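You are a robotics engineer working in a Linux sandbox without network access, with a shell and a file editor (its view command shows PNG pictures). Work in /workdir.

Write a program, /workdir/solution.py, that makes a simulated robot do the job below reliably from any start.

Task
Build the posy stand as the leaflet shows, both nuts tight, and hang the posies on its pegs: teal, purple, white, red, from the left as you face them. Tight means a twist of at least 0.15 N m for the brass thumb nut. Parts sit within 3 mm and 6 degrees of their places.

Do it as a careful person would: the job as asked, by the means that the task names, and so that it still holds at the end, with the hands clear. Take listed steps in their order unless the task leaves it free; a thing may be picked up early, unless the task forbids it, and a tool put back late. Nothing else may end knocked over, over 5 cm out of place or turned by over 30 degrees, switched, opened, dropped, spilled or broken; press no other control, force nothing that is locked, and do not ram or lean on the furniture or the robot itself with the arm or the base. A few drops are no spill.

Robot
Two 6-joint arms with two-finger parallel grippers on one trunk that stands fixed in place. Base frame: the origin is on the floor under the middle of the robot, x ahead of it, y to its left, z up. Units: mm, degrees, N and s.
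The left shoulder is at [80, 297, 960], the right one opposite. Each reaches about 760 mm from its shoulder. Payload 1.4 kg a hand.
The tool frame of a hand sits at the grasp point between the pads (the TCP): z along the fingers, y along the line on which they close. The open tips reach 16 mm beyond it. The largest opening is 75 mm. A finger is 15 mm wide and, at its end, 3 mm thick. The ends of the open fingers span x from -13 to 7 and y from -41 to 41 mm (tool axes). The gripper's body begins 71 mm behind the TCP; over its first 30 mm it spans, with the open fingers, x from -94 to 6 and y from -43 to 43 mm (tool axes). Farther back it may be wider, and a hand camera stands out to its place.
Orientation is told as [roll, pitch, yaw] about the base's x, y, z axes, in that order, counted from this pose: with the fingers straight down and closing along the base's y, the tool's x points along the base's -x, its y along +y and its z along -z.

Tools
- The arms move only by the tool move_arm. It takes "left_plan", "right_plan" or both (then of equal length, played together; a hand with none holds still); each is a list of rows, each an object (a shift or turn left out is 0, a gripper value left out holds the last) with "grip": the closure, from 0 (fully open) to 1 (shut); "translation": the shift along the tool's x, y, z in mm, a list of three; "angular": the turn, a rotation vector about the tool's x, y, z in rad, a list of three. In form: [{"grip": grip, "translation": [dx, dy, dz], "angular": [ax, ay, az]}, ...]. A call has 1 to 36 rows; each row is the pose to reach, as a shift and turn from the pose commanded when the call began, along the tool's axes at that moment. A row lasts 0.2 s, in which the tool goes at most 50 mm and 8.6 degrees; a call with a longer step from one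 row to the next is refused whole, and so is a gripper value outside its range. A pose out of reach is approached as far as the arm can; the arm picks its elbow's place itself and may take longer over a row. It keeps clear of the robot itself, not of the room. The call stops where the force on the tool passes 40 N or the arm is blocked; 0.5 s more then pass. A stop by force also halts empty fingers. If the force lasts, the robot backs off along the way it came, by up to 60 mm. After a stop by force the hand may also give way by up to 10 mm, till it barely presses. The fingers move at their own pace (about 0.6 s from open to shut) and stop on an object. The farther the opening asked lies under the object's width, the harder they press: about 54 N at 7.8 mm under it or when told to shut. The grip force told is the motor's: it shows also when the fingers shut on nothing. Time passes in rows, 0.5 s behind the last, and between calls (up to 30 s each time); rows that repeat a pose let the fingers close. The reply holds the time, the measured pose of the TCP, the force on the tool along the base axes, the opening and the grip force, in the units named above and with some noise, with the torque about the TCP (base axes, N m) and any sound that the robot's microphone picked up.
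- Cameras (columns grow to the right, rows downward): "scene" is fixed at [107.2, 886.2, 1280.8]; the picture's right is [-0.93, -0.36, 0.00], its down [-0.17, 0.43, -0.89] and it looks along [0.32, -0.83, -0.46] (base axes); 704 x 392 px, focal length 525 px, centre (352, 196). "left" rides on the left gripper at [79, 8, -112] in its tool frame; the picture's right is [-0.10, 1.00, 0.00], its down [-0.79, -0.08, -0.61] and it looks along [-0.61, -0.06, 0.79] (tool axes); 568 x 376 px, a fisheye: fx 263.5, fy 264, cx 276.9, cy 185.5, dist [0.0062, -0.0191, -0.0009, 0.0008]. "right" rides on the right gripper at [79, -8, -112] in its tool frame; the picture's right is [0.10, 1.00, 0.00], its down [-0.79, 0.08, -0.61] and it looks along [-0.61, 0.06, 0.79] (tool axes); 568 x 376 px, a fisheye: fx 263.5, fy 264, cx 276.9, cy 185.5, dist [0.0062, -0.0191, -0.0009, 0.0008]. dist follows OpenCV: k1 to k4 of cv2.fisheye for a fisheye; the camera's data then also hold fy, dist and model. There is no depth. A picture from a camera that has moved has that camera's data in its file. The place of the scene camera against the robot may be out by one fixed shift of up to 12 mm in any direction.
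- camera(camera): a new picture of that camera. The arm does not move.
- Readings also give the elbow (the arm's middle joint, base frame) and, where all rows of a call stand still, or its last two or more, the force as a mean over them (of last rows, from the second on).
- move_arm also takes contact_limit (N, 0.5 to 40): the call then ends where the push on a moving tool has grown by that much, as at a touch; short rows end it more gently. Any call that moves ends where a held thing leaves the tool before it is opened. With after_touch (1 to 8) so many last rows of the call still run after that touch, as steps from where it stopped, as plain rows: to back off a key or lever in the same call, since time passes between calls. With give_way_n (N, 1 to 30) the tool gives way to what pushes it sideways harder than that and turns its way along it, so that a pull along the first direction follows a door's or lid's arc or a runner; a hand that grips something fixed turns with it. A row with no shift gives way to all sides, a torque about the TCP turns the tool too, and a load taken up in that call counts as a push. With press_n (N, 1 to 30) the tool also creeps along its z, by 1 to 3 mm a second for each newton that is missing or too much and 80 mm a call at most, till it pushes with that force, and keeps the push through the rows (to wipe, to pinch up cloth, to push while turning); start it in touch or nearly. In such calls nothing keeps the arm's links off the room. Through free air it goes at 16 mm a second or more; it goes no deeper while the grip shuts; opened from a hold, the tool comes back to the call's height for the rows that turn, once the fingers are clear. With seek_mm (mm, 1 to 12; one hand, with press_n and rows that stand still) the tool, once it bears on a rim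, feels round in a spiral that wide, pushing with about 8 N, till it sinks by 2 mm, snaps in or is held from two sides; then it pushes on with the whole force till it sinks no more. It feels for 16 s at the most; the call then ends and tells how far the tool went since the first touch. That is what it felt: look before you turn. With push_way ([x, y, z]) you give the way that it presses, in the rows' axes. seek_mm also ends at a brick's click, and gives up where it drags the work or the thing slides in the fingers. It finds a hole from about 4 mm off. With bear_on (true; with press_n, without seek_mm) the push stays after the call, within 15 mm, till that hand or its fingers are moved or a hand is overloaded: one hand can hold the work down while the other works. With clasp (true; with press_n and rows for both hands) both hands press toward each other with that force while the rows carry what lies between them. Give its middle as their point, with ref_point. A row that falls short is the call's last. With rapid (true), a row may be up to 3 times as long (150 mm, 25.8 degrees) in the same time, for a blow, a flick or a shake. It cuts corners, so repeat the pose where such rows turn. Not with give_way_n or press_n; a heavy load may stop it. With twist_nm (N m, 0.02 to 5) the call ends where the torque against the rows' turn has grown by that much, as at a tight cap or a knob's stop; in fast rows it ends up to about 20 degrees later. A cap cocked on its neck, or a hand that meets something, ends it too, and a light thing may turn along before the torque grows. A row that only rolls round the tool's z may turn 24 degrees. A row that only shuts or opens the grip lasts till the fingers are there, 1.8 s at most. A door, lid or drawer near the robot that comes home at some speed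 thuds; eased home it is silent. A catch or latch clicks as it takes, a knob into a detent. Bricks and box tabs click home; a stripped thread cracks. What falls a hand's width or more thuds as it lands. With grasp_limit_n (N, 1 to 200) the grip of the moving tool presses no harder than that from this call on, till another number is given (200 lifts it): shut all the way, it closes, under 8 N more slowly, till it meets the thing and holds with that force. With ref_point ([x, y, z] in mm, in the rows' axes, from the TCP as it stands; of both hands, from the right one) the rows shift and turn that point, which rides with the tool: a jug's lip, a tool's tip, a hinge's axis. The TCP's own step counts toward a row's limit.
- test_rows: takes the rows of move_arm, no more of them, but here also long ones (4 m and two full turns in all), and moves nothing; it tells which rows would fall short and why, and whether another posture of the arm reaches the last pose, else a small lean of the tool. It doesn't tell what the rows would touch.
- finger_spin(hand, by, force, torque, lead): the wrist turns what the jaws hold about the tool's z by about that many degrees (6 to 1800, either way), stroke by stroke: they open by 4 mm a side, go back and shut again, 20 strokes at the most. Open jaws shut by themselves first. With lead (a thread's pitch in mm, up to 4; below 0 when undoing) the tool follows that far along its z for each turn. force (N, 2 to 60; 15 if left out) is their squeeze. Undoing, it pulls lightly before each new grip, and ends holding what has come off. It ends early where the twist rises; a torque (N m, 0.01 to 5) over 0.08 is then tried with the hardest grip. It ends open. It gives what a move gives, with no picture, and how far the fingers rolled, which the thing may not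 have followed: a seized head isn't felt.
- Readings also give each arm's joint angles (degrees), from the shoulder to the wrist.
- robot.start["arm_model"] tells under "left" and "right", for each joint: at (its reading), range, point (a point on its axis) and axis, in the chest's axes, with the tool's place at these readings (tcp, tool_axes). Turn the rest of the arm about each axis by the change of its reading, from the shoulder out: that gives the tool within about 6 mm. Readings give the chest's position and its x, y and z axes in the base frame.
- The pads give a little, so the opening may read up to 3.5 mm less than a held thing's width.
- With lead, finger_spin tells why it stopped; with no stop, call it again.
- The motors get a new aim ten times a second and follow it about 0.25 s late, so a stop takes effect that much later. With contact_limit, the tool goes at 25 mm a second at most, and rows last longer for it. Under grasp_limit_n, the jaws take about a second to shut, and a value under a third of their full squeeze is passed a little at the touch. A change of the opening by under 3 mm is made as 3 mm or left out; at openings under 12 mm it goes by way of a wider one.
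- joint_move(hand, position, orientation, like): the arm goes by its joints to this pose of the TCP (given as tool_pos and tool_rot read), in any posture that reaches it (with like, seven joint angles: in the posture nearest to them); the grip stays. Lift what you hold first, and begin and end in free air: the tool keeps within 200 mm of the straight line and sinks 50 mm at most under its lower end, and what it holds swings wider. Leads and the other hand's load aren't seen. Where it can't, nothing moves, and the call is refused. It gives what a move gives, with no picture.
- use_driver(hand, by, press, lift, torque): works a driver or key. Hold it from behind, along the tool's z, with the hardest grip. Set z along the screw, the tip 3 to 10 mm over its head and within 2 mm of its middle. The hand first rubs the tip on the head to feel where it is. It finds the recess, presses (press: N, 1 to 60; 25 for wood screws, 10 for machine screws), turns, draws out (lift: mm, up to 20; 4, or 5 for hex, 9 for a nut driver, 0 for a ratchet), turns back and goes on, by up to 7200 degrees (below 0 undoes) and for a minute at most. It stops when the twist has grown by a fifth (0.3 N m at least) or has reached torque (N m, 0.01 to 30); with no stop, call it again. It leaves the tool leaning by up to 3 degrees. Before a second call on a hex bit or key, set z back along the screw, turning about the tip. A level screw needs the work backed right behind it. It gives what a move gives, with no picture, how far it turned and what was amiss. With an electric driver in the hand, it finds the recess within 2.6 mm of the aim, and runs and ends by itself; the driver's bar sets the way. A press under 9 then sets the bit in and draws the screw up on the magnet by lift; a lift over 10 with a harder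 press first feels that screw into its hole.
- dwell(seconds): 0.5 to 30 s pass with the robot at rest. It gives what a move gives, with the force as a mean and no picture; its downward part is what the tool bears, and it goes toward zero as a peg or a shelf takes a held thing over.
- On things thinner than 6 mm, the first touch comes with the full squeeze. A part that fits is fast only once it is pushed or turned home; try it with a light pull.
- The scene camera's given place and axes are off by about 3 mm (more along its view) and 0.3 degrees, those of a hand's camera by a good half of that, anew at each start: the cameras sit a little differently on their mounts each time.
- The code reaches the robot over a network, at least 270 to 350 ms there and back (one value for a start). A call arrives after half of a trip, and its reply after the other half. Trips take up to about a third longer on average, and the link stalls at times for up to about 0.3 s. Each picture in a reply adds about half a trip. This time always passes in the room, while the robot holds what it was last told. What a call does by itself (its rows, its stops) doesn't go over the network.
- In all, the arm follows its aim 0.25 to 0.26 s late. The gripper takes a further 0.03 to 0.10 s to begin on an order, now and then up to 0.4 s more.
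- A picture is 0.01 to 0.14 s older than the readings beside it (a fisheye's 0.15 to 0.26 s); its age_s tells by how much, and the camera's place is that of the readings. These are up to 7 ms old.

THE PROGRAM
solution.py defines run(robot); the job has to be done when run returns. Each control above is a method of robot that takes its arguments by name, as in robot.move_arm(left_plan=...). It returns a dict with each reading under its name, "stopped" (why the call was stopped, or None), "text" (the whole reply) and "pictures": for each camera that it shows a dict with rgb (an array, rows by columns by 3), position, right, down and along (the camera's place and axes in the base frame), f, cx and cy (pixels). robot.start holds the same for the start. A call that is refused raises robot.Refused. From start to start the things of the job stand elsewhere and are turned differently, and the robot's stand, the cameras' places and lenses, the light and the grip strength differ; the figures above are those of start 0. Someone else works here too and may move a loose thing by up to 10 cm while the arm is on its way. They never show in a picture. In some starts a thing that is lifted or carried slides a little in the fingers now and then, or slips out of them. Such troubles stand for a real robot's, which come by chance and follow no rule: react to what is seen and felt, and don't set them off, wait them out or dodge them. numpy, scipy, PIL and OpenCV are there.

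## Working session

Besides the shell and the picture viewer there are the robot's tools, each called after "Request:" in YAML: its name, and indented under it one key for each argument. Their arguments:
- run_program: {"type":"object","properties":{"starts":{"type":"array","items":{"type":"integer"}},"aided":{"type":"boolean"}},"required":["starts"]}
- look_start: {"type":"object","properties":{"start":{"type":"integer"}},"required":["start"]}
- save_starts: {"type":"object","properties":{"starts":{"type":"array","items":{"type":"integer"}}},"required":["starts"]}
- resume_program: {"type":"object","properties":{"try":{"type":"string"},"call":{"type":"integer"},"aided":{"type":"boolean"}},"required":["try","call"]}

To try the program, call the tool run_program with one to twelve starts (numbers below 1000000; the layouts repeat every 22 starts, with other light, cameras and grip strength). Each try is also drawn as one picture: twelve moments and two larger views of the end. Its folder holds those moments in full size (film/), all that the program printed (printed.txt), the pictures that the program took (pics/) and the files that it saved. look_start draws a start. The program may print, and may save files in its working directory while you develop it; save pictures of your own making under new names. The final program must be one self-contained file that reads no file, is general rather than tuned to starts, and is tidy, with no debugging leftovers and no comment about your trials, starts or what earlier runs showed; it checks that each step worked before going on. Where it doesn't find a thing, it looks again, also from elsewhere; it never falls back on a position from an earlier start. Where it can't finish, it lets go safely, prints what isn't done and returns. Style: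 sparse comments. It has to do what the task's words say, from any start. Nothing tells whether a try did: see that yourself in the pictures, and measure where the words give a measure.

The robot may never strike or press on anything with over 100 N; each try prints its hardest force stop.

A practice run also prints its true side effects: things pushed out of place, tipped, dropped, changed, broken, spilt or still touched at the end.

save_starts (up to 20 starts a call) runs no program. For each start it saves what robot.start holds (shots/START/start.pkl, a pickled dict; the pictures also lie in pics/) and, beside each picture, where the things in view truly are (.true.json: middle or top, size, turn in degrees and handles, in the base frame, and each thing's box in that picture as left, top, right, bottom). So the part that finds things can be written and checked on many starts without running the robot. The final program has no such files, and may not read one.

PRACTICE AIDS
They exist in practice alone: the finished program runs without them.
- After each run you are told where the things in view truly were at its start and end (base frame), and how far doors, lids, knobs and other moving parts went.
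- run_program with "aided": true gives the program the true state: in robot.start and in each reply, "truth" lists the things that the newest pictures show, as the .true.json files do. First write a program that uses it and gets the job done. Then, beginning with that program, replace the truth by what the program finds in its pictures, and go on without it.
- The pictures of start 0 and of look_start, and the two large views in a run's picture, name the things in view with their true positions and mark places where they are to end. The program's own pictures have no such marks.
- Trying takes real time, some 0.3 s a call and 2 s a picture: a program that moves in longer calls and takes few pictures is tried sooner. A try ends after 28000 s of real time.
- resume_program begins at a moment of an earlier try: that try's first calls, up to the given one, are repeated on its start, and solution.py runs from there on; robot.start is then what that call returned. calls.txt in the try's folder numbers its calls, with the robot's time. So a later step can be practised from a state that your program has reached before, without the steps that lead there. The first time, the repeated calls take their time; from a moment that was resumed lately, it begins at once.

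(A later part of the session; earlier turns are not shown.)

```bash
cd /workdir/dev; cat src/f_motion.py src/g_handling.py
```

```text
# Motion

SHAKE = np.outer([1, -0.85, 0.7, -0.55, 0.4, -0.25, 0.1, 0], [0.5, 0.6, -0.8, 0.8, 0.8, 0.8]) * DEG


class Setback(Exception):
    """A step went wrong in a way that a fresh attempt may mend."""


class DeadEnd(Exception):
    """The job can't be finished."""


def eased(path, tools, mm, degrees):
    """Spreads a path of joint angles over rows, starting and ending gently."""
    distance, angle = gap(tools[:-1], tools[1:])
    cost = np.max([distance / mm, angle / degrees, np.abs(np.diff(path, axis=0)).max(1) / DEG / degrees], 0)
    length = np.r_[0, np.cumsum(cost + 1e-9)]
    t = np.linspace(0, 1, int(1.5 * length[-1]) + 3)[1:]
    return np.stack([np.interp(t * t * (3 - 2 * t) * length[-1], length, joint) for joint in path.T], 1)


def through(*points):
    legs = [np.linspace(a, b, 2 + int(np.abs(b - a).max() / (2 * DEG)))[1:] for a, b in zip(points, points[1:])]
    return np.vstack([points[0]] + legs)


class Rig:
    """Moves the arms on the estimate and keeps them off the things."""

    def __init__(self, robot):
        self.robot, self.world = robot, World(robot.start)
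        self.rng = np.random.default_rng(1)
        self.walls = [box((-300, -700, 0), (158, 700, 893)), box((-300, -700, 0), (125, 700, 1300))]

    def obstacles(self, arm, skip=()):
        out = [(np.eye(4), b) for b in self.walls]
        for part in self.world.parts:
            if part.known and part not in skip and not (arm and part.rides_on(arm)):
                T = part.pose
                out += [(T, b) for b in part.kind.boxes]
        return out

    def body(self, arm, q, opening, load=None):
        """Points with radii that cover the arm, and its load, at each of these joint angles."""
        frames = arm.frames(q)
        hand = np.vstack([PALM, finger(-1, opening), finger(1, opening)] + ([] if load is None else [load]))
        balls = np.stack([carry(frames[int(b[0])], b[1:4]) for b in BALLS[4:]], -2)
        return (np.concatenate([balls, carry(frames[6], hand)], -2),
                np.r_[BALLS[4:, 4], np.full(len(PALM), 3), np.zeros(len(hand) - len(PALM))])

    def apart(self, points, radii, arm, q):
        """Clearance of such points from an arm at the joint angles q."""
        frames = arm.frames(q)
        balls = np.array([carry(frames[int(b[0])], b[1:4]) for b in BALLS])
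        hand = carry(inv(frames[6]), points)
        gaps = [norm(points - ball, axis=-1) - r for ball, r in zip(balls, BALLS[:, 4])]
        wide = arm.opening / 2 + np.array([9, 25])
        gaps += [box_distance(hand, box((-30, -wide[0], -15), (7, wide[0], 16))),
                 box_distance(hand, box((-62, -wide[1], -68), (7, wide[1], -15))),
                 box_distance(hand, box((-94, -48, -101), (7, 48, -61)))]
        return (np.min(gaps, 0) - radii).min(-1)

    def clearance(self, arm, q, opening=None, load=None, obstacles=None, alone=False):
        points, radii = self.body(arm, q, arm.opening if opening is None else opening, load)
        other = self.world.other(arm)
        least = np.inf if alone else self.apart(points, radii, other, other.q) - 8
        # The elbow and forearm stay high above everything but the other arm.
        points, radii = points[..., 5:, :], radii[5:]
        least = np.minimum(least, (points[..., 2] - TABLE - radii).min(-1) + 2)
        low, high = (points - radii[:, None]).min(1) - 35, (points + radii[:, None]).max(1) + 35
        for T, bounds in self.obstacles(arm) if obstacles is None else obstacles:
            middle, half = carry(T, bounds.mean(0)), np.abs(T[:3, :3]) @ np.ptp(bounds, axis=0) / 2
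            near = ((middle + half > low) & (middle - half < high)).all(1)
            if near.any():
                gaps = box_distance((points[near] - place(T)) @ T[:3, :3], bounds) - radii
                least[near] = np.minimum(least[near], gaps.min(1))
        return least

    def load_of(self, arm):
        return carry(arm.held.offset, arm.held.kind.cloud) if arm.held else None

    def route(self, arm, goal):
        """Bends the straight path in joint space until it is free. Gives it and the clearance that it lacks."""
        load, obstacles, rng = self.load_of(arm), self.obstacles(arm), self.rng
        ends = self.clearance(arm, np.array([arm.q, goal]), None, load, obstacles)

        def rated(stops):
            path = through(*stops)
            points = place(arm.chain.tool(path))
            near = [norm(points - points[i], axis=1) + 200 * norm(path - path[i], axis=1) for i in (0, -1)]
            wanted = np.minimum(22, np.minimum(ends[0] + 0.1 * near[0], ends[1] + 0.1 * near[1]) - 1.5)
            clear = self.clearance(arm, path, None, load, obstacles)
            lack = np.maximum(wanted - clear, 0)
            return SimpleNamespace(stops=stops, path=path, lack=lack.max(), cost=lack @ lack + 2 * len(path),
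                                   free=np.all(clear > np.minimum(0.4 * wanted, wanted - 1)))

        best = now = straight = rated(arm.q + np.outer([0, 0.15, 0.4, 0.6, 0.85, 1], goal - arm.q))
        for attempt in range(600):
            if best.free and best.lack <= attempt / 25:
                return best.path, best.lack
            now = straight if attempt % 120 == 0 else now
            first, last = np.sort(rng.integers(1, 5, 2))
            stops, size = now.stops.copy(), rng.uniform(0.1, 1) * min(1.5, 0.3 + now.lack / 25)
            step = size * (rng.normal(0, 55, 3) + (-35, 0, 35))
            turn = nudge(size * rng.normal(0, 1, 6) * scatter(0, 14))
            stops[first:last + 1], room = arm.chain.solve(pose(p=step) @ arm.chain.tool(stops[first:last + 1]) @ turn)
            if room.min() > -15:
                stops[1:-1] = np.clip(stops[1:-1], Chain.LOW + DEG, Chain.HIGH - DEG)
                now = min(now, rated(stops), key=lambda r: r.cost)
                best = min(best, now, key=lambda r: (not r.free, r.cost))
        raise Setback("no free way for the %s arm" % arm.name)

    def note(self, reply, driven):
        for arm in self.world.arms:
            arm.follow(arm.reading(reply), arm is driven)
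            arm.opening, arm.twist = reply[arm.name + "_gripper_width"], reply[arm.name + "_ft_torque"][2]

    def play(self, arm, path, grips=None, **options):
        """Commands these joint angles, one a row."""
        for first in range(0, len(path), 36):
            tools = arm.chain.tool(np.array(path[first:first + 36]))
            rows = [{"translation": d[:3].tolist(), "angular": d[3:].tolist()} for d in nudge_of(inv(arm.aim) @ tools)]
            for row, grip in zip(rows, grips[first:] if grips else ()):
                row["grip"] = grip
            try:
                reply = self.robot.move_arm(**{arm.name + "_plan": rows}, **options)
            except self.robot.Refused as refusal:
                raise Setback(refusal)
            self.note(reply, None if grips else arm)
            arm.aim = arm.reading(reply) if reply["stopped"] else tools[-1]
            for holder in self.world.arms:
                if holder.held and not grips and holder.opening < holder.held.kind.width - 6:
                    part, holder.held = holder.held, None
                    part.lose()
                    raise Setback("the %s slipped out" % part.name)
            if reply["stopped"]:
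                raise Setback(reply["stopped"])

    def command(self, arm):
        return arm.chain.solve(arm.aim)[0]

    def lead(self, arm, q, push=None):
        """How far the soft joints are commanded past q to bear the load and to push (point, force)."""
        frames, part = arm.frames(q), arm.held
        loads = [push] if push else []
        if part:
            loads.append((carry(frames[6] @ part.offset, part.kind.middle), part.kind.weight * Z))
        return arm.bias + sum(arm.chain.torques(frames, *load) for load in loads) / Chain.STIFFNESS

    def follow(self, arm, path, mm, degrees, push=None, shake=0.0):
        """Runs along a path that starts where the arm is. A fading shake at its end frees the joints."""
        start, end = self.command(arm) - arm.q, self.lead(arm, path[-1], push)
        length = np.r_[0, np.cumsum(norm(np.diff(path, axis=0), axis=1) + 1e-6)]
        path = path + start + np.outer(length / length[-1], end - start)
        rows = eased(path, arm.chain.tool(path), mm, degrees)
        self.play(arm, np.vstack([rows, rows[-1] + shake * SHAKE if shake else rows[-1:]]))

    def reach(self, arm, T):
        q, room = arm.joints(T)
        if room.min() < -1:
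            raise Setback("out of the %s arm's reach" % arm.name)
        return q

    def travel(self, arm, T):
        path, lack = self.route(arm, self.reach(arm, T))
        self.follow(arm, path, *np.array((26, 4.5) if arm.held else (36, 5.5)) / (1 + lack / 10))

    def curve(self, arm, tools, mm, degrees, push=None, shake=0.0):
        """Runs through tool poses, the first of which is about where the tool is."""
        self.follow(arm, np.vstack([arm.q, self.reach(arm, tools)[1:]]), mm, degrees, push, shake)

    def line(self, arm, T, mm=14.0, push=None, shake=0.0):
        self.follow(arm, self.reach(arm, blend(arm.pose, T, np.linspace(0, 1, 12))), mm, 3, push, shake)

    def settle(self, arm, T, within, point=(0, 0, 0), tries=4):
        """Brings this point of the tool, in free air, to where it is at the pose T."""
        for _ in range(tries):
            self.line(arm, T, 10, shake=1.0)
            lag = np.clip(self.reach(arm, T) - arm.q, -1.5 * DEG, 1.5 * DEG)
            arm.bias += lag * (0.25 + 0.5 * ramp(np.abs(lag), 0.3 * DEG, 0.9 * DEG))
            if norm((carry(T, point) - carry(arm.pose, point)) * (1, 1, 0.6)) < within:
                return True
        return False

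    @contextmanager
    def close_work(self, arm):
        """After a setback in here, the hand backs out straight to where it began."""
        start = arm.pose
        try:
            yield
        except Setback:
            if not arm.held:
                self.grip(arm, 45)
            self.line(arm, start, 6)
            raise

    def grip(self, arm, opening, limit=200):
        closure = float(np.clip(1 - opening / 75, 0, 1))
        self.play(arm, [self.command(arm)] * 2, [closure] * 2, grasp_limit_n=limit)

    def picture(self, arm):
        return self.robot.camera(camera=arm.name)["pictures"][arm.name]

    def look(self, arm):
        view, base = self.world.view(arm, self.picture(arm)), self.world.base
        seen = self.world.observe(view, arm)
        base.misses = {True: 0, False: base.misses + 1, None: base.misses}[seen.get(base)]
        if base.misses > 3:
            base.lose()
            raise Setback("the base isn't where it was")
        return view, seen

    def park(self, arm):
        T = hand_pose((270, 390 * arm.side, 1010), 20 * arm.side, -10)
        if gap(arm.pose, T)[0] > 30:
            self.travel(arm, T)

    def viewpoint(self, arm, target, prefer, distance=(150, 230), avoid=(), skip=()):
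        """A tool pose from which the camera sees the target; prefer rates the directions toward the camera."""
        count, rng, other = 3000, self.rng, self.world.other(arm)
        toward = np.arctan2(*(target - arm.chain.root)[1::-1]) / DEG
        R = hand_pose((0, 0, 0), toward + rng.uniform(-70, 70, count), rng.uniform(-80, 10, count),
                      rng.uniform(-35, 35, count))
        side, up = rng.uniform(-0.65, 0.65, count), rng.uniform(0.1, 0.5, count)
        ray = unit(np.c_[np.tan(side), -np.tan(up), np.ones(count)])
        far = rng.uniform(*distance, count)
        seen_at = carry(arm.camera.offset, ray * far[:, None])
        tools = pose(p=target - np.einsum("nij,nj->ni", R[:, :3, :3], seen_at)) @ R
        q, room = arm.joints(tools)
        eyes = carry(tools, place(arm.camera.offset))
        merit = (prefer(unit(eyes - target)) - far / 400 + np.minimum(room, 12) / 30
                 - 0.5 * ramp(np.hypot(0.55 * side, up), 0.36, 0.22) - 0.08 * norm(q - arm.q, axis=1))
        order = [i for i in np.argsort(-merit) if room[i] > 3][:240]
        obstacles, hiding = self.obstacles(arm), self.obstacles(arm, skip)
        for first in range(0, len(order), 30):
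            chosen = np.array(order[first:first + 30])
            free = self.clearance(arm, q[chosen], None, self.load_of(arm), obstacles) > 22
            for busy in avoid:
                free &= self.apart(*self.body(arm, q[chosen], arm.opening), other, busy) > 30
            sight = target + (eyes[chosen] - target)[:, None] * np.linspace(0.2, 1, 12)[:, None]
            free &= self.apart(sight, 0, other, avoid[-1] if len(avoid) else other.q) > 4
            for T, bounds in hiding:
                free &= ~crosses(carry(inv(T), sight[:, 0]), carry(inv(T), sight[:, -1]), bounds, 3)
            if free.any():
                return tools[chosen[free][0]]
        return None


# Picking and placing

HOVER = 45.0


def fingertips(kind):
    return np.vstack([finger(side, kind.width + 9, FINGER[:1]) for side in (-1, 1)])


def holds(kind, places, yaws, pitches, tip=3.5, rolls=(0,)):
    """Tool poses in the frame of a lying part, with the fingertips this high over the table."""
    x, *turns = grid(places, yaws, pitches, rolls).T
    R = hand_pose((0, 0, 0), *turns)
    pad, lowest = carry(R, (-2, 0, 12)), carry(R, fingertips(kind))[..., 2].min(1)
    return shift(x - pad[:, 0], -pad[:, 1], tip - kind.rest - lowest) @ R


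def any_holds(kind):
    """Costs and holds for merely moving a part."""
    places = {"post": (50, 80, 110, 140), "rail": (0, -60, 60), "nut": (0,), "posy": (24, 14)}[kind.name]
    G = holds(kind, places, range(0, 360, 20 if kind is NUT else 180), (41, 36, 28, 15, 0, -14, -30, -43),
              rolls=(0, -18, 18) if kind is POSY else (0,))
    return np.abs(G[:, 0, 3] - kind.middle[0]) / 300 + 0.5 * np.abs(G[:, 2, 2] + 0.98) + 5 * np.abs(G[:, 2, 1]), G


def strain(arm, tools):
    """A cost for how near the arm comes to its limits over each series of poses."""
    room = arm.room(tools).min(-1)
    return np.where(room > 3.5, 1 - np.minimum(room, 16) / 16, np.inf)


def cheapest(moves, ends, stop):
    """The cheapest series of (spot, way) from spot 0, where each way takes a part up and puts it down."""
    so_far, links, best, least = np.r_[0, stop[1:] + np.inf], [], [], np.inf
    for _ in range(4):
        total = so_far[:, None] + ends
        if total.min() < least:
            least, (spot, way) = total.min(), np.unravel_index(total.argmin(), total.shape)
            best = [(spot, moves.shape[1] + way)]
            for sources, ways in links[::-1]:
                way = ways[spot]
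                best[:0], spot = [(sources[way], way), (spot, way)], sources[way]
        taken = so_far[:, None] + moves
        put = taken.min(0) + moves
        links.append((taken.argmin(0), put.argmin(1)))
        so_far = put.min(1) + stop
    return best


def raised(T, heights):
    """Each of the poses T at each of these heights above it."""
< truncated lines 303-342 >
...es += 1
            if part.searches > 40:
                raise DeadEnd("can't find the " + part.name)
            if part.known and part.searches % 5:
                spot, near = carry(part.pose, part.kind.centre), 150 + part.kind.length / 3
                before = unit(part.seen_from - spot)
                self.inspect(spot, lambda v: 0.5 * self.rng.random(len(v)) - 2 * np.abs(v[:, 2] - 0.7) - 2 * ramp(v @ before, 0.85, 0.97),
                             (near, near + 100), [part])
            else:
                part.lose()
                spot = max(part.PLACES, key=lambda p: part.odds @ part.near(p, 50))
                part.odds *= 1 - 0.4 * part.near(spot, 60)
                self.inspect(spot, lambda v: v[:, 2] + 0.4 * self.rng.random(len(v)), (230, 350))

    def inspect(self, target, prefer, distance, skip=()):
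        """Looks at a point with whichever free hand gets the better view."""
        for arm in sorted(self.world.arms, key=lambda a: self.rng.normal(0, 60) - target[1] * a.side):
            other = self.world.other(arm)
            if not arm.held:
                if not other.held:
                    self.park(other)
                T = self.viewpoint(arm, target, prefer, distance, skip=skip)
                if T is not None:
                    self.grip(arm, 0)
                    self.travel(arm, T)
                    return self.look(arm)[1]
        return {}

    def tightness(self, arm, tools, opening, obstacles, least=1.5):
        """A cost for how near the arm comes to things at these poses."""
        q, room = arm.joints(tools)
        clear = self.clearance(arm, q, opening, None, obstacles, True) - least
        if clear.min() < 0 or room.min() < 1:
            return np.inf
        return ramp(clear.min(), 4, 0) + 2 * ramp(clear[-1], 16, 0)

    def spots(self, part):
        """Free places on the table for a part, with the room around each: now, and off what is reserved."""
        cells = grid(*(np.arange(lo, hi, 4) for lo, hi in self.ground.T), [TABLE + 12])
        count, kind = 30000 if part.kind in (POST, RAIL) else 3000, part.kind
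        rng = np.random.default_rng(self.setbacks)
        xy = rng.uniform(*self.ground, (count, 2))
        poses = shift(*xy.T, TABLE + kind.rest) @ spin(Z, rng.uniform(-180, 180, count))
        points = carry(poses, np.unique(kind.cloud * (1, 1, 0), axis=0))[..., :2]
        space, rooms = np.minimum(20 - box_distance(cells[:, :2], self.ground), 40), []
        for things in (self.obstacles(None, [part]), self.reserved):
            for T, bounds in things:
                space = np.minimum(space, box_distance(carry(inv(T), cells), bounds))
            plan = np.pad(space.reshape(len(np.unique(cells[:, 0])), -1), 1)
            index = np.clip(np.int32((points - self.ground[0]) / 4 + 1.5), 0, np.array(plan.shape) - 1)
            rooms.append(plan[index[..., 0], index[..., 1]].min(1))
        chosen = np.union1d(*(np.flatnonzero(room > 16)[:800] for room in rooms))
        return poses[chosen], rooms[0][chosen], rooms[1][chosen]

    def in_the_way(self, part, things):
        points = carry(part.pose, part.kind.cloud)
        return any(box_distance(carry(inv(T), points), bounds).min() < 10 for T, bounds in things)

    def plan(self, part, options):
        """The first of the fewest and easiest moves that end with a part taken by one of the options.

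        An option is a cost, an arm and a hold. Gives arm, hold and where to put the part (None: keep it).
        """
        kind, obstacles = part.kind, self.obstacles(None, [part])
        poses, room, lasting = self.spots(part)
        distance, angle = gap(part.pose, poses)
        stop = np.r_[np.inf, 3 - room / 40 + distance / 700 + angle / 300 * (kind is not NUT)]
        stay = np.where(np.r_[not self.in_the_way(part, self.reserved), lasting > 16], 0, np.inf)
        poses = np.concatenate([part.pose[None], poses])
        ways = [(cost, arm, G) for arm in self.world.arms for cost, G in zip(*any_holds(kind))]
        moves, ways, whim = len(ways), ways + options, min(0.15 * self.setbacks, 1)
        costs = np.array([cost + self.rng.uniform(0, whim) + strain(arm, raised(poses @ G, (0, HOVER)))
                          for cost, arm, G in ways]).T
        costs[:, moves:] += stay[:, None]
        checked, fresh = set(), [(0, way) for way in np.flatnonzero(costs[0] < np.inf)]
        for _ in range(400):
            for spot, way in fresh:
                _, arm, G = ways[way]
                tight = self.tightness(arm, raised(poses[spot] @ G, (0, 20, HOVER)), kind.width + 9,
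                                       obstacles + (self.coming(part) if way >= moves else []))
                costs[spot, way] += tight
                if spot and tight > 0.5:
                    distance, angle = gap(poses[spot], poses[1:])
                    costs[1:, way] += 0.3 * ((distance < 40) & (angle < 30))
            checked.update(fresh)
            steps = cheapest(costs[:, :moves], costs[:, moves:], stop)
            fresh = [step for step in steps if step not in checked]
            if not steps:
                break
            if not fresh:
                return (*ways[steps[0][1]][1:], poses[steps[1][0]] if len(steps) > 1 else None)
        raise Setback("can't get a good hold on the " + part.name)

    def plan_turn(self, part):
        """Arm, hold and pose of release that tip a part toward upright by up to a quarter turn, or else just move it."""
        kind, P, rng, count = part.kind, part.pose, self.rng, 6000
        obstacles, (spots, room, _) = self.obstacles(None, [part]), self.spots(part)
        chosen = rng.integers(len(spots), size=count)
        turn = rng.uniform(66 if kind is NUT else 48, 90, count) * (rng.random(count) < 0.9)
        heading = np.arctan2(-P[0, 2], P[1, 2]) / DEG + (P[2, 2] < -0.7) * rng.uniform(0, 360, count)
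        frame = pose(p=carry(P, kind.centre)) @ spin(Z, heading if kind is NUT else np.full(count, yaw_of(P)))
        hand = hand_pose((0, 0, 0), 90 * (kind is NUT) + 180 * rng.integers(2, size=count), rng.uniform(-50, 44, count))
        G = inv(P) @ frame @ hand @ shift(1, 0, -14)
        ends = spots[chosen] @ spin(X, turn) @ inv(frame) @ P
        lowest = np.minimum(carry(ends, kind.cloud)[..., 2].min(1), carry(ends @ G, fingertips(kind))[..., 2].min(1) - 2)
        ends = shift(z=TABLE - lowest) @ ends
        tools = np.concatenate([raised(T @ G, (0, 20, HOVER)) for T in (P, ends)], 1)
        safety = room[chosen] + np.minimum(-box_distance(place(ends)[:, :2], self.ground), 60)
        costs = np.array([strain(arm, tools) - turn / 15 - safety / 20 for arm in self.world.arms])
        for a, i in zip(*np.unravel_index(np.argsort(costs, None)[:1500], costs.shape)):
            if costs[a, i] < np.inf and self.tightness(self.world.arms[a], tools[i], kind.width + 9, obstacles) < np.inf:
                return self.world.arms[a], G[i], ends[i]
        return None

    def coming(self, part):
        """What will stand in the room by the time that this part is needed."""
        return [] if self.goal is None else [(self.goal, b) for b in FRAME[:{RAIL: 2, POSY: 4}.get(part.kind, 3)]]

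    def graspable(self, part, obstacles, effort=np.inf):
        return any(strain(arm, T) < 0.4 * effort and self.tightness(arm, T, part.kind.width + 9, obstacles) < effort
                   for arm in self.world.arms for T in raised(part.pose @ any_holds(part.kind)[1], (0, 20, HOVER)))

    def free_up(self, part):
        """Gets a part to lie the right way up where a hand can take it."""
        for _ in range(8):
            self.find(part)
            wrong_way = upset(part.kind, part.pose)
            if not wrong_way and self.graspable(part, self.obstacles(None, [part])):
                return
            turn = wrong_way and self.plan_turn(part)
            if turn:
                self.move(part, *turn)
            else:
                self.tease_out(part)
        raise Setback("can't get at the " + part.name)

    def make_ready(self, part, options):
        """Moves a part until it lies clear and one of the options can take it. Gives that arm and hold."""
        for _ in range(6):
            self.free_up(part)
            arm, G, T = self.plan(part, options)
            if T is None:
                return arm, G
            self.move(part, arm, G, T)
        raise Setback("can't get a good hold on the " + part.name)

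    def move(self, part, arm, G, T):
        self.pick(arm, part, G)
        self.put_down(arm, T)

    def tease_out(self, part):
        """Draws a part that no hold can get at into the open, with the shut fingertips pressing on it."""
        kind, rng, count, obstacles = part.kind, self.rng, 1000, self.obstacles(None, [part])
        steps, centre = carry(spin(Z, rng.uniform(0, 360, count)), 35 * X), carry(part.pose, kind.centre)
        moved = carry(part.pose, kind.cloud) + np.multiply.outer([0.2, 0.5, 1], steps)[:, :, None]
        room = np.min([box_distance(carry(inv(T), moved), bounds).min(-1) for T, bounds in obstacles], 0)
        R = hand_pose((0, 0, 0), rng.uniform(-180, 180, count), rng.uniform(-40, 20, count), rng.uniform(-20, 20, count))
        start = pose(p=centre + kind.width / 2 * Z) @ R @ shift(1, 0, -16)
        tools = np.concatenate([raised(start, (HOVER, 0)), raised(pose(p=steps) @ start, (0, HOVER))], 1)
        gain = np.minimum(room, 25).sum(0) / 10 - norm(centre[:2] + steps[:, :2] - self.ground.mean(0), axis=1) / 40
        costs = np.array([strain(arm, tools) - gain + 3 * R[:, 2, 2] for arm in self.world.arms])
        for a, i in zip(*np.unravel_index(np.argsort(costs, None), costs.shape)):
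            arm = self.world.arms[a]
            if costs[a, i] < np.inf and self.tightness(arm, tools[i], 0, obstacles) < np.inf:
                break
        else:
            part.lose()
            raise Setback("can't get at the " + part.name)
        self.make_way(arm, tools[i])
        self.grip(arm, 0)
        self.travel(arm, tools[i, 0])
        self.confirm(arm, part)
        slip = pose(p=carry(part.pose, kind.centre) - centre)
        with self.close_work(arm):
            self.settle(arm, slip @ shift(z=12) @ tools[i, 1], 1.5, tries=2)
            for T in slip @ shift(z=-6) @ tools[i, 1:3]:
                self.line(arm, T, 4, (place(T), -3 * Z))
        self.line(arm, shift(z=HOVER) @ arm.pose)
        part.lose()

    def fetch(self, part, options):
        arm, G = self.make_ready(part, options)
        self.pick(arm, part, G)
        return arm

    def make_way(self, arm, tools):
        """Parks the other arm if it is near any of these poses."""
        other = self.world.other(arm)
        points, radii = self.body(arm, through(arm.q, *self.reach(arm, tools)), 40, self.load_of(arm))
        if self.apart(points, radii, other, other.q).min() < 50:
            self.park(other)

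    def confirm(self, arm, part):
        """Measures a lying part from close by, with a second look from higher up if in doubt."""
        start = arm.pose
        for height in (0, 50):
            if height and arm.room(shift(z=height) @ start) > 2:
                self.travel(arm, shift(z=height) @ start)
            part.loosen(level(part.kind, part.pose) * scatter((2.5, 2.5, 0), (0, 0, 2)))
            view, seen = self.look(arm)
            if seen[part]:
                return
        part.lose()
        self.world.search(view, arm, [part])
        raise Setback("the %s isn't where it was" % part.name)

    def pick(self, arm, part, G):
        width = part.kind.width
        self.make_way(arm, raised(part.pose @ G, (HOVER, 0)))
        q = self.reach(arm, raised(part.pose @ G, (0, 20)))
        opening = next(width + extra for extra in (22, 16, 12, 9) if extra == 9 or self.clearance(
            arm, q, width + extra, None, self.obstacles(arm, [part]), True).min() > min(extra / 4, 5))
        self.grip(arm, max(opening, 45))
        self.travel(arm, shift(z=HOVER) @ part.pose @ G)
        self.confirm(arm, part)
        self.grip(arm, opening)
        with self.close_work(arm):
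            self.settle(arm, shift(z=28) @ part.pose @ G, 1.5, tries=2)
            self.settle(arm, part.pose @ G, 1.0, tries=2)
            self.grip(arm, 0)
            if abs(arm.opening - width + 1) > 3.5:
                part.lose()
                raise Setback("missed the " + part.name)
        self.seize(arm, part, G)
        self.line(arm, shift(z=HOVER) @ arm.pose, 10)

    def seize(self, arm, part, G):
        """The pads centre and square the part; it stays as it lay along them."""
        part.lay_as = inv(lying(part.kind, part.pose)) @ part.pose if upset(part.kind, part.pose) else np.eye(4)
        d = nudge_of(inv(arm.pose) @ part.pose @ G) * (1, 0, 1, 0, 1, 0)
        local = nudge(d) @ inv(G)
        play = scatter((1.5, 0.4, 1.5), (0.6, 1.5, 0.6) if part.kind in (POST, RAIL) else (3, 3, 3))
        part.reset(arm, local, twists(inv(local)) * play)
        arm.held = part

    def check_hold(self, arm, *watchers):
        """Measures anew how the part lies in the fingers, as it may have slid."""
        part = arm.held
        for width in (1, 2.5):
            part.loosen(width * twists(inv(part.offset)) * scatter((2, 0.05, 2), (0.1, 3, 0.1)))
            if self.sees(part, arm, *watchers):
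                return True
        return False

    def sees(self, part, *eyes):
        return any([self.look(eye)[1].get(part) for eye in eyes])

    def put_down(self, arm, T):
        part = arm.held
        self.make_way(arm, raised(T @ inv(part.offset), (HOVER, 0)))
        self.travel(arm, shift(z=HOVER) @ T @ inv(part.offset))
        seen, flat = self.check_hold(arm), T[2, 2] > 0.9999
        with self.close_work(arm):
            self.line(arm, shift(z=8) @ T @ inv(part.offset))
            self.line(arm, shift(z=-2) @ T @ inv(part.offset), 4)
        self.let_go(arm, part.kind.width + (12 if flat else 9))
        part.lay(part.pose, 2, 2)
        if not (seen and flat):
            part.lose()
        if not flat:
            self.line(arm, arm.pose @ shift(z=-25), 5)
        self.line(arm, shift(z=HOVER) @ arm.pose)

    def lay_aside(self, arm):
        """Puts the held part on the nearest free place that the hand can get to, the way up that it lay."""
        part = arm.held
        poses, room, _ = self.spots(part)
        poses = poses @ part.lay_as
        distance, angle = gap(part.pose, poses)
        tools = raised(poses @ inv(part.offset), (0, 20, HOVER))
        costs = strain(arm, tools) - room / 40 + distance / 300 + angle / 200
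        for i in np.argsort(costs)[:200]:
            if costs[i] + self.tightness(arm, tools[i], part.kind.width + 12, self.obstacles(arm), -3) < np.inf:
                return self.put_down(arm, poses[i])
        raise Setback("no place to put the %s down" % part.name)

    def let_go(self, arm, opening):
        arm.held = None
        self.grip(arm, opening)
```

```bash
cd /workdir/dev; cat src/h_job.py
```

```text
# The job

SIDE_HOLD = holds(POST, [88], [0], [21])[0]
SKEWS = np.array([0, -8, 8, -16, 16, -24, 24])
TWIST, FREE_RUN = 0.33, 1900
PLAY = {POST: scatter(0.3, 0.45), RAIL: scatter((1.5, 1.5, 0.3), (1, 0.1, 0.4)), NUT: scatter((0.3, 0.3, 0.8), 1),
        POSY: twists(shift(RING)) * scatter((1, 1, 4), (12, 4, 2))}


def socket(side, quarter=0):
    return shift(side * SPAN, 0, BASE_TOP - TENON) @ spin(Z, 90 * np.asarray(quarter)) @ spin(Y, -90)


def hook(peg, out=0.0, rise=0.0, skew=0.0):
    """Where a posy hangs in the rail's frame, drawn out along its peg and lifted."""
    ring = peg * X + (PEG_ROOT + PEG_TIP) / 2 + out * unit(PEG_TIP - PEG_ROOT) + (rise - RING_RADIUS + RING_WIRE + 2) * Z
    return pose(p=ring) @ spin(Z, 90 + skew) @ spin(Y, -90) @ shift(-RING)


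def awkwardness(T):
    """How far a place of the stand is from those where both arms work well; up to 1 will do."""
    x, y = T[..., 0, 3], T[..., 1, 3]
    return np.max([np.abs(x - 425) / 35, np.abs(y - 75) / 85, np.abs(wrap(yaw_of(T) + 90 - 0.1 * y)) / 10], 0)


class Job(Handler):

    def __init__(self, robot):
        super().__init__(robot)
        self.planted, self.started, self.turned, self.tight, self.complete = {}, {}, {}, set(), False

    def watch(self, arm, target, tools, elevation=35, skip=(), distance=(150, 230)):
        """Brings the other hand's camera to see the target from the side while this arm is at these poses."""
        other, tools = self.world.other(arm), np.array(tools)
        own = unit((carry(tools[-1], place(arm.camera.offset)) - target) * (1, 1, 0))

        def prefer(v):
            return -1.2 * np.abs(unit(v * (1, 1, 0)) @ own) ** 2 - np.abs(np.arcsin(v[:, 2]) / DEG - elevation) / 50

        for farther in (1, 1.4, 1.9):
            T = self.viewpoint(other, target, prefer, farther * np.array(distance), self.reach(arm, tools), skip)
            if T is not None:
                with suppress(Setback):
                    self.grip(other, 0)
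                    self.travel(other, T)
                    return (other,)
        return ()

    def align(self, arm, target, point, watchers, within):
        """Settles a point of the held part where target() puts it, until the cameras agree."""
        part = arm.held
        for _ in range(3):
            self.settle(arm, target() @ inv(part.offset), within, carry(part.offset, point), 2)
            seen = self.sees(part, arm, *watchers) or self.check_hold(arm, *watchers)
            if seen and norm((carry(target(), point) - carry(part.pose, point))[:2]) < 1.3 * within:
                return

    def carry_to(self, arm, T, mm=5.0, press=0.0, point=(0, 0, 0), shake=1.0):
        """Moves the held part straight to T, pressing down with this point of it if that meets something."""
        self.line(arm, T @ inv(arm.held.offset), mm, (carry(T, point), -press * Z), shake)

    def unsettle(self, share=1.0):
        """Allows for a touch having shifted the base, or what sits on it within its play."""
        world = self.world
        world.base.loosen(share * scatter((0.7, 0.7, 0), (0, 0, 0.3)))
        for part in world.posts + [world.rail]:
            if part.parent is world.base:
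                part.reset(world.base, part.local, PLAY[part.kind])

    def insert(self, arm, above, point, watchers, within, press):
        """Lowers the held part until it enters; above(h) is its pose with that point h over the entry."""
        part = arm.held
        self.unsettle()
        self.check_hold(arm, *watchers)
        for attempt in range(12):
            aside = pose(p=carry(spin(Z, 137.5 * attempt), 0.65 * np.sqrt(max(attempt - 1, 0)) * X))
            self.align(arm, lambda: aside @ above(4.5), point, watchers, within)
            self.carry_to(arm, aside @ above(-7), 3, press, point)
            self.check_hold(arm, *watchers)
            if (carry(part.pose, point) - carry(above(0), point))[2] < -4:
                return
            self.carry_to(arm, aside @ above(7), shake=0)
            self.unsettle()
            self.sees(part, arm, *watchers)
        raise Setback("the %s won't go into its place" % part.name)

    def press_home(self, arm, seat, watchers):
        """The last few millimetres may be left to the part's weight."""
        part = arm.held
        for press, allowed in ((1, 1.5), (2, 2), (3, 8)):
            self.carry_to(arm, seat(), 4, press)
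            self.check_hold(arm, *watchers)
            if (carry(part.pose, part.kind.cloud) - carry(seat(), part.kind.cloud))[:, 2].mean() < allowed:
                return self.line(arm, arm.pose, shake=1.0)
        raise Setback("the %s sticks on its way home" % part.name)

    def mount(self, arm, parent, local, opening):
        """Lets go of the held part at its place on the stand."""
        part = arm.held
        self.let_go(arm, opening)
        part.reset(parent, local, PLAY[part.kind])

    def expect(self, arm, *parts):
        """Makes sure that fitted parts are in their places, looking from elsewhere if need be."""
        unseen = set(parts)
        if arm:
            unseen -= {p for p, seen in self.look(arm)[1].items() if seen}
        for part in parts:
            for attempt in range(5):
                if part in unseen:
                    self.unsettle(3 * attempt)
                    seen = self.inspect(carry(part.pose, part.kind.middle), lambda v: self.rng.random(len(v)) - v[:, 0],
                                        (170, 300), [part, self.world.rail])
                    unseen -= {p for p in seen if seen[p]}
            if part in unseen:
                part.lose()
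                raise Setback("the %s isn't in its place" % part.name)

    def post_costs(self, arm, G, side, post):
        """What it takes to set a post into a socket with this hold, for each of its four turns."""
        tools = raised(self.world.base.pose @ socket(side, range(4)) @ G, (0, 25, 55))
        return [cost + (cost < np.inf and self.tightness(arm, T, 40, self.obstacles(arm, [post]), 5))
                for cost, T in zip(strain(arm, tools), tools)]

    def post_options(self, post, side):
        return [(min(self.post_costs(arm, G, side, post)) + G[0, 3] / 200 - G[0, 2], arm, G)
                for arm in self.world.arms for G in holds(POST, (62, 76, 90), [0], (11, 16, 21, 26))]

    def plant_post(self, post, side):
        base = self.world.base
        arm = self.fetch(post, self.post_options(post, side))
        seat = socket(side, np.argmin(self.post_costs(arm, inv(post.offset), side, post)))

        def above(height):
            return shift(z=TENON + height) @ base.pose @ seat

        tools = np.array([above(35), above(-TENON), above(5)]) @ inv(post.offset)
        self.make_way(arm, tools)
        self.travel(arm, tools[0])
        with self.close_work(arm):
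            watchers = self.watch(arm, carry(base.pose, (side * SPAN, 0, 45)), tools, skip=[post, base])
            self.insert(arm, above, (0, 0, 0), watchers, 1.3, 3.0)
            self.press_home(arm, lambda: above(-TENON), watchers)
        self.mount(arm, base, seat, 45)
        self.planted[side] = post
        self.line(arm, arm.pose @ shift(z=-50))
        self.expect(arm, post)

    def slides(self):
        """Ways for the base to a good place, within the ground and past as few parts as can be."""
        base, rng, count = self.world.base, self.rng, 1500
        y = rng.uniform(10, 140, count)
        goals = np.c_[rng.uniform(405, 445, count), y]
        turn = wrap(0.1 * y - 90 + rng.uniform(-5, 5, count) - yaw_of(base.pose))
        turn -= 360 * np.sign(turn) * (np.abs(turn) > 130) * rng.integers(2, size=count)
        bulge = rng.normal(0, 1, (count, 1, 2)) * (15 + np.abs(turn) / 4)[:, None, None]
        s = np.linspace(0, 1, 31)[:, None]
        xy = place(base.pose)[:2] * (1 - s) + goals[:, None] * s + bulge * np.sin(np.pi * s)
        turns = spin(Z, yaw_of(base.pose) + turn[:, None] * s.T)
        extent = carry(turns, corners(BASE.solids[0]))[..., :2].max(-2)
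        xy = np.minimum(np.maximum(xy, self.ground[0] + extent), self.ground[1] - extent - 5)
        paths = shift(xy[..., 0], xy[..., 1], TABLE) @ turns
        costs = awkwardness(paths[:, -1]) + np.abs(turn) / 200 + norm(np.diff(xy, axis=1), axis=-1).sum(1) / 300
        for part in self.lying_parts():
            points = carry(part.pose, np.unique(part.kind.cloud * (1, 1, 0), axis=0))
            gaps = box_distance(carry(inv(paths[:, 2::2]), points)[..., :2], BASE.solids[0][:, :2])
            costs += 1.5 * (gaps.min((1, 2)) < 14)
        return paths[np.argsort(costs)]

    def lying_parts(self):
        return [p for p in self.world.parts if p.parent is None and p.kind is not BASE]

    def grabs(self, path):
        """Splits a way of the base into stretches (arm, side, seat, poses), each dragged in one hold."""
        choices, stretches, at = [], [], 0
        for arm, side, quarter in product(self.world.arms, (-1, 1), range(4)):
            tools = (path @ socket(side, quarter) @ SIDE_HOLD)[:, None] @ shift(z=np.array([0, -55]))
            choices.append((arm, side, socket(side, quarter), tools, np.r_[arm.room(tools).min(1), 0]))
        while at < len(path) - 1:
            best, most = None, at + 0.5
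            for arm, side, seat, tools, room in choices:
                end = at - 1
                while room[end + 1] > 5 and self.tightness(
                        arm, tools[end + 1], 50, self.walls_and([(path[end + 1], FRAME[side < 0])]), 12) < np.inf:
                    end += 1
                if end > at and end + min(room[at:end + 1].min(), 20) / 21 > most:
                    best, most = (arm, side, seat, path[at:end + 1]), end + min(room[at:end + 1].min(), 20) / 21
            if not best:
                return None
            stretches.append(best)
            at = int(most)
        return stretches

    def walls_and(self, things):
        return [(np.eye(4), wall) for wall in self.walls] + things

    def bring_base(self):
        """Clears a way and slides the base, by its posts, to where the arms can finish the stand."""
        rail = self.world.rail
        self.free_up(rail)
        for path in self.slides()[:200:8]:
            stretches = self.grabs(path)
            self.goal, self.reserved = path[-1], [(T, BASE.solids[0] + [[-4], [4]]) for T in path[::2]]
            try:
                if stretches and self.plan(rail, self.options(rail, path[-1])):
                    break
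            except Setback:
                continue
        else:
            raise Setback("no way to bring the base within reach")
        for part in self.lying_parts():
            if self.in_the_way(part, self.reserved) or self.gets_hemmed_in(part):
                self.make_ready(part, self.options(part, self.goal))
        for arm, side, seat, poses in stretches:
            self.drag(arm, self.planted[side], seat, poses)
        self.goal, self.reserved = None, []

    def gets_hemmed_in(self, part):
        """Whether a hand can get at this part with ease now, but not once the stand is in its place."""
        later = self.obstacles(None, [part, self.world.base] + self.world.posts) + self.coming(part)
        return not self.graspable(part, later, 1.6) and self.graspable(part, self.obstacles(None, [part]), 1.6)

    def drag(self, arm, post, seat, path):
        base = self.world.base
        post.reset(base, seat, PLAY[POST])
        self.park(self.world.other(arm))
        self.grip(arm, 50)
        self.travel(arm, post.pose @ SIDE_HOLD @ shift(z=-55))
        self.look(arm)
        self.settle(arm, post.pose @ SIDE_HOLD @ shift(z=-35), 1.5, tries=2)
        self.settle(arm, post.pose @ SIDE_HOLD, 1.2, tries=2)
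        self.grip(arm, 0)
        hold = inv(base.pose) @ arm.pose
        self.curve(arm, path @ hold, 7, 2, (place(path[-1] @ hold), -0.5 * Z))
        self.line(arm, lying(BASE, arm.pose @ inv(hold)) @ hold, 4, shake=1.0)
        self.grip(arm, 45)
        base.lay(arm.pose @ inv(hold), 4, 2)
        self.line(arm, arm.pose @ shift(z=-55))
        self.look(arm)

    def options(self, part, stand):
        """The holds (cost, arm, hold) in which a part can go onto the stand at this place."""
        if part.kind is RAIL:
            return self.rail_options(stand)
        if part.kind is POSY:
            return self.posy_options(stand, PEGS[COLOURS.index(part.name)])
        return [o for side in (-1, 1) for o in self.nut_options(carry(stand, (side * SPAN, 0, STUD_TOP)))]

    def rail_options(self, stand):
        frame = self.walls_and([(stand, b) for b in FRAME[:2]])
        return [(strain(arm, tools) + self.tightness(arm, tools, 45, frame, 4) + abs(G[0, 3]) / 150 + G[2, 2], arm, G)
                for arm in self.world.arms for G in holds(RAIL, (0, -60, 60), (0, 180), range(-15, -45, -5), 5)
                for tools in [raised(stand @ RAIL_SEAT @ G, (0, 35, 60))] if strain(arm, tools) < np.inf]

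    def stud(self, side):
        return carry(self.planted[side].pose, STUD_TIP * X)

    def fit_rail(self):
        base, rail = self.world.base, self.world.rail
        arm = self.fetch(rail, self.options(rail, base.pose))
        far = max((-1, 1), key=lambda side: norm(self.stud(side) - arm.chain.root))

        def above(side, height, other_height):
            end = self.stud(side) + height * Z
            along = unit(end - self.stud(-side) - other_height * Z) * side
            across = unit(np.cross(Z, along))
            return pose(np.c_[along, across, np.cross(along, across)], end - side * SPAN * along)

        tools = np.array([above(far, 25, 25), above(far, -35, -35), above(far, 0, 8)]) @ inv(rail.offset)
        self.make_way(arm, tools)
        self.travel(arm, tools[0])
        with self.close_work(arm):
            watchers = self.watch(arm, self.stud(far), tools, 15, [rail, self.planted[far]])
            self.insert(arm, lambda h: above(far, h, max(h + 10, 6)), far * SPAN * X, watchers, 1.0, 0.7)
            watchers = self.watch(arm, self.stud(-far), tools, 35, [rail, self.planted[-far]]) or watchers
            self.insert(arm, lambda h: above(-far, h, min(h - 6, -9)), -far * SPAN * X, watchers, 1.0, 0.7)
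            self.press_home(arm, lambda: base.pose @ RAIL_SEAT, watchers)
        self.mount(arm, base, RAIL_SEAT, 42)
        self.line(arm, shift(z=10) @ arm.pose @ shift(z=-40))
        self.expect(arm, rail)

    def sweep(self, arm, top, G):
        """The headings, in turning order, through which this hold can run a nut down from the stud's top."""
        yaws = np.arctan2(*(top - arm.chain.root)[1::-1]) / DEG + np.arange(100, -101, -4)
        good = arm.room(raised(pose(p=top) @ spin(Z, yaws) @ G, (-14, 10))).min(1) > 5
        middle = len(yaws) // 2
        return yaws[np.r_[np.cumprod(good[middle::-1])[:0:-1], np.cumprod(good[middle:])] > 0]

    def nut_options(self, top, headings=range(0, 360, 10)):
        options = []
        for arm, pitch in product(self.world.arms, range(-15, -41, -5)):
            span = len(self.sweep(arm, top, holds(NUT, [0], [0], [pitch])[0]))
            options += [(3.5 - span / 10 - pitch / 30, arm, G) for G in holds(NUT, [0], headings, [pitch]) if span > 15]
        return options

    def start_nut(self, nut, side):
        """Slips a nut over a stud, down to where the thread begins."""
        post = self.planted[side]
        arm = self.fetch(nut, self.nut_options(self.stud(side)))
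        heading = yaw_of(inv(nut.offset) @ spin(Y, 180))
        yaws = self.sweep(arm, self.stud(side), spin(Z, -heading) @ inv(nut.offset))
        if len(yaws) < 8:
            raise Setback("the nut lies askew in the fingers")

        def above(height):
            return pose(p=self.stud(side) + height * Z) @ spin(Z, np.median(yaws) - heading)

        tools = np.array([above(22), above(0)]) @ inv(nut.offset)
        self.make_way(arm, tools)
        self.travel(arm, tools[0])
        with self.close_work(arm):
            watchers = self.watch(arm, self.stud(side), tools, 10, [post, self.world.rail])
            self.insert(arm, above, (0, 0, 0), watchers, 0.8, 0.5)
            self.line(arm, arm.pose, shake=1.0)
        self.mount(arm, post, shift(STUD_TIP - 7) @ spin(Y, 90), 40)
        self.started[side], self.turned[nut] = nut, 0
        self.line(arm, shift(z=25) @ arm.pose)
        self.expect(arm, nut)

    def tighten(self, nut, side):
        """Runs a nut down in long, light strokes and, near its seat, draws it up in small steps."""
        _, arm, G = min(self.nut_options(self.stud(side), [0]), key=lambda o: o[0], default=(0, None, 0))
        if not arm:
            raise DeadEnd("the nut is out of reach")
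        yaws = self.sweep(arm, self.stud(side), G)

        def tools(yaw, lift=0):
            return shift(z=lift) @ pose(p=place(nut.pose)) @ spin(Z, yaw) @ G

        def height():
            return nut.offset[0, 3] - SHOULDER - RAIL_TOP

        def swing_back(lift, looking):
            """Looks from both ends of the stroke fix the nut's place."""
            if looking:
                self.unsettle(2)
                nut.reset(nut.parent, shift(nut.offset[0, 3]) @ spin(Y, 90), PLAY[NUT])
                self.look(arm)
            self.curve(arm, tools(yaws[::-1], lift), 24, 7.5, shake=1.0)
            if looking:
                self.look(arm)
            if norm(place(arm.pose - tools(yaws[0]))) > 1.8:
                self.settle(arm, tools(yaws[0]), 1.5, tries=2)

        self.park(self.world.other(arm))
        self.grip(arm, 40)
        self.travel(arm, tools(yaws[-1], 25))
        with self.close_work(arm):
            swing_back(15, True)
            for stroke in range(int(3600 / np.ptp(yaws))):
                push = (place(nut.pose), -1.0 * Z * (height() > 4.5))
                if height() > 1 and self.turned[nut] < FREE_RUN:
                    self.turned[nut] += np.ptp(yaws)
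                    self.pinch(arm, 20)
                    self.curve(arm, tools(yaws), 20, 7, push)
                elif self.draw_up(arm, tools(np.arange(yaws[0], yaws[-1], -1)), push):
                    break
                nut.local = shift(-np.clip(height(), 0, np.ptp(yaws) / 360)) @ nut.local
                self.grip(arm, 40)
                swing_back(0, stroke % 3 == 2)
            else:
                raise Setback("the nut doesn't get tight")
        self.grip(arm, 44)
        self.line(arm, shift(z=25) @ arm.pose)
        self.unsettle(6)
        nut.loosen(PLAY[NUT])
        self.expect(arm, nut)
        if height() > 1.5:
            raise Setback("the nut binds above its seat")
        self.tight.add(nut)

    def pinch(self, arm, force):
        self.grip(arm, 0, force)
        if abs(arm.opening - NUT.width + 1) > 3.5:
            raise Setback("missed the nut on its stud")

    def draw_up(self, arm, tools, push):
        """Steps through poses a degree apart, with the hardest grip, until the twist is well over what is asked."""
        self.pinch(arm, 200)
        at = 8
        while at < len(tools):
            self.line(arm, tools[at], push=push)
            if arm.twist > TWIST:
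                return True
            at += 3 if arm.twist > TWIST / 2 else 8
        return False

    def posy_costs(self, arm, G, stand, peg):
        """What it takes to hang a posy with this hold, for each of the SKEWS."""
        tools = stand @ RAIL_SEAT @ np.stack([hook(peg, out, 6, SKEWS) for out in (0, 30, 60)], 1) @ G
        frame = self.walls_and([(stand, b) for b in FRAME[:2] + [RAIL.solids[0] + place(RAIL_SEAT)]])
        return [cost + abs(skew) / 6 + (cost < np.inf and self.tightness(arm, T, 30, frame, 4))
                for cost, skew, T in zip(strain(arm, tools), SKEWS, tools)]

    def posy_options(self, stand, peg):
        return [(min(self.posy_costs(arm, G, stand, peg)), arm, G)
                for arm in self.world.arms for G in holds(POSY, [19], [0], range(-10, 26, 5))]

    def hang(self, posy, peg):
        base, rail = self.world.base, self.world.rail
        arm = self.fetch(posy, self.posy_options(base.pose, peg))
        skew = SKEWS[np.argmin(self.posy_costs(arm, inv(posy.offset), base.pose, peg))]

        def before(out, rise=6):
            return rail.pose @ hook(peg, out, rise, skew)

        tools = np.array([before(0), before(55), before(30)]) @ inv(posy.offset)
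        self.make_way(arm, tools)
        self.travel(arm, tools[1])
        with self.close_work(arm):
            watchers = self.watch(arm, carry(before(35), RING * X), tools, 25, [posy, rail], (170, 280))
            self.check_hold(arm, *watchers)
            self.align(arm, lambda: before(30), RING * X, watchers, 2.0)
            self.carry_to(arm, before(0), 5)
            self.settle(arm, before(0, 1) @ inv(posy.offset), 1.2, carry(posy.offset, RING * X), 2)
        self.mount(arm, rail, hook(peg), 30)
        self.line(arm, before(55, 1) @ inv(before(0, 1)) @ arm.pose)
        self.expect(arm, posy)

    def loose(self, parts):
        return [p for p in parts if not p.rides_on(self.world.base)]

    def review(self):
        """Looks over all that is fitted."""
        self.expect(None, *[p for p in self.world.parts if p.rides_on(self.world.base)])

    def final_check(self):
        self.review()
        self.complete = True

    def next_step(self):
        """The first step of the leaflet that isn't done yet, with its arguments."""
        world, base = self.world, self.world.base
        self.planted, self.started = ({side: p for side, p in fitted.items() if not self.loose([p])}
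                                      for fitted in (self.planted, self.started))
        self.tight &= set(self.started.values())
        for side in sorted((-1, 1), key=lambda s: carry(base.pose, s * SPAN * X)[1]):
            if side not in self.planted:
                return self.plant_post, min(self.loose(world.posts), key=lambda p: p.pose[0, 3]), side
        if self.loose([world.rail]):
            return (self.bring_base,) if awkwardness(base.pose) > 1.3 else (self.fit_rail,)
        for side in (1, -1):
            if side not in self.started:
                return self.start_nut, min(self.loose(world.nuts), key=lambda p: p.pose[1, 3]), side
            if self.started[side] not in self.tight:
                return self.tighten, self.started[side], side
        for posy, peg in zip(world.posies, PEGS):
            if self.loose([posy]):
                return self.hang, posy, peg
        return (self.final_check,)

    def empty_hands(self):
        for arm in self.world.arms:
            if arm.held:
                self.lay_aside(arm)

    def work(self):
        """Takes step after step; after a setback it first empties the hands and takes stock."""
        while self.setbacks < 25:
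            try:
                self.empty_hands()
                if self.ground is None:
                    self.survey()
                self.find(self.world.base)
                self.review()
                while not self.complete:
                    for part in self.world.parts:
                        self.find(part)
                    step, *arguments = self.next_step()
                    step(*arguments)
                return
            except (Setback, np.linalg.LinAlgError) as setback:
                print("Setback:", setback)
                self.goal, self.reserved, self.setbacks = None, [], self.setbacks + 1
        raise DeadEnd("too many setbacks")

    def withdraw(self):
        for action in [self.empty_hands] * 2 + [partial(self.park, arm) for arm in self.world.arms] * 2:
            with suppress(Setback):
                action()

    def unfinished(self):
        world = self.world
        return (["the %s isn't on the stand" % p.name for p in self.loose(world.parts[1:])]
                + ["a nut isn't tight" for nut in world.nuts if nut not in self.tight])


def run(robot):
    job = Job(robot)
    try:
        job.work()
        print("The stand is built and the posies hang on it.")
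    except DeadEnd as reason:
        print("Stopped: %s. Not done: %s." % (reason, "; ".join(job.unfinished()) or "the final check"))
    finally:
        job.withdraw()
```

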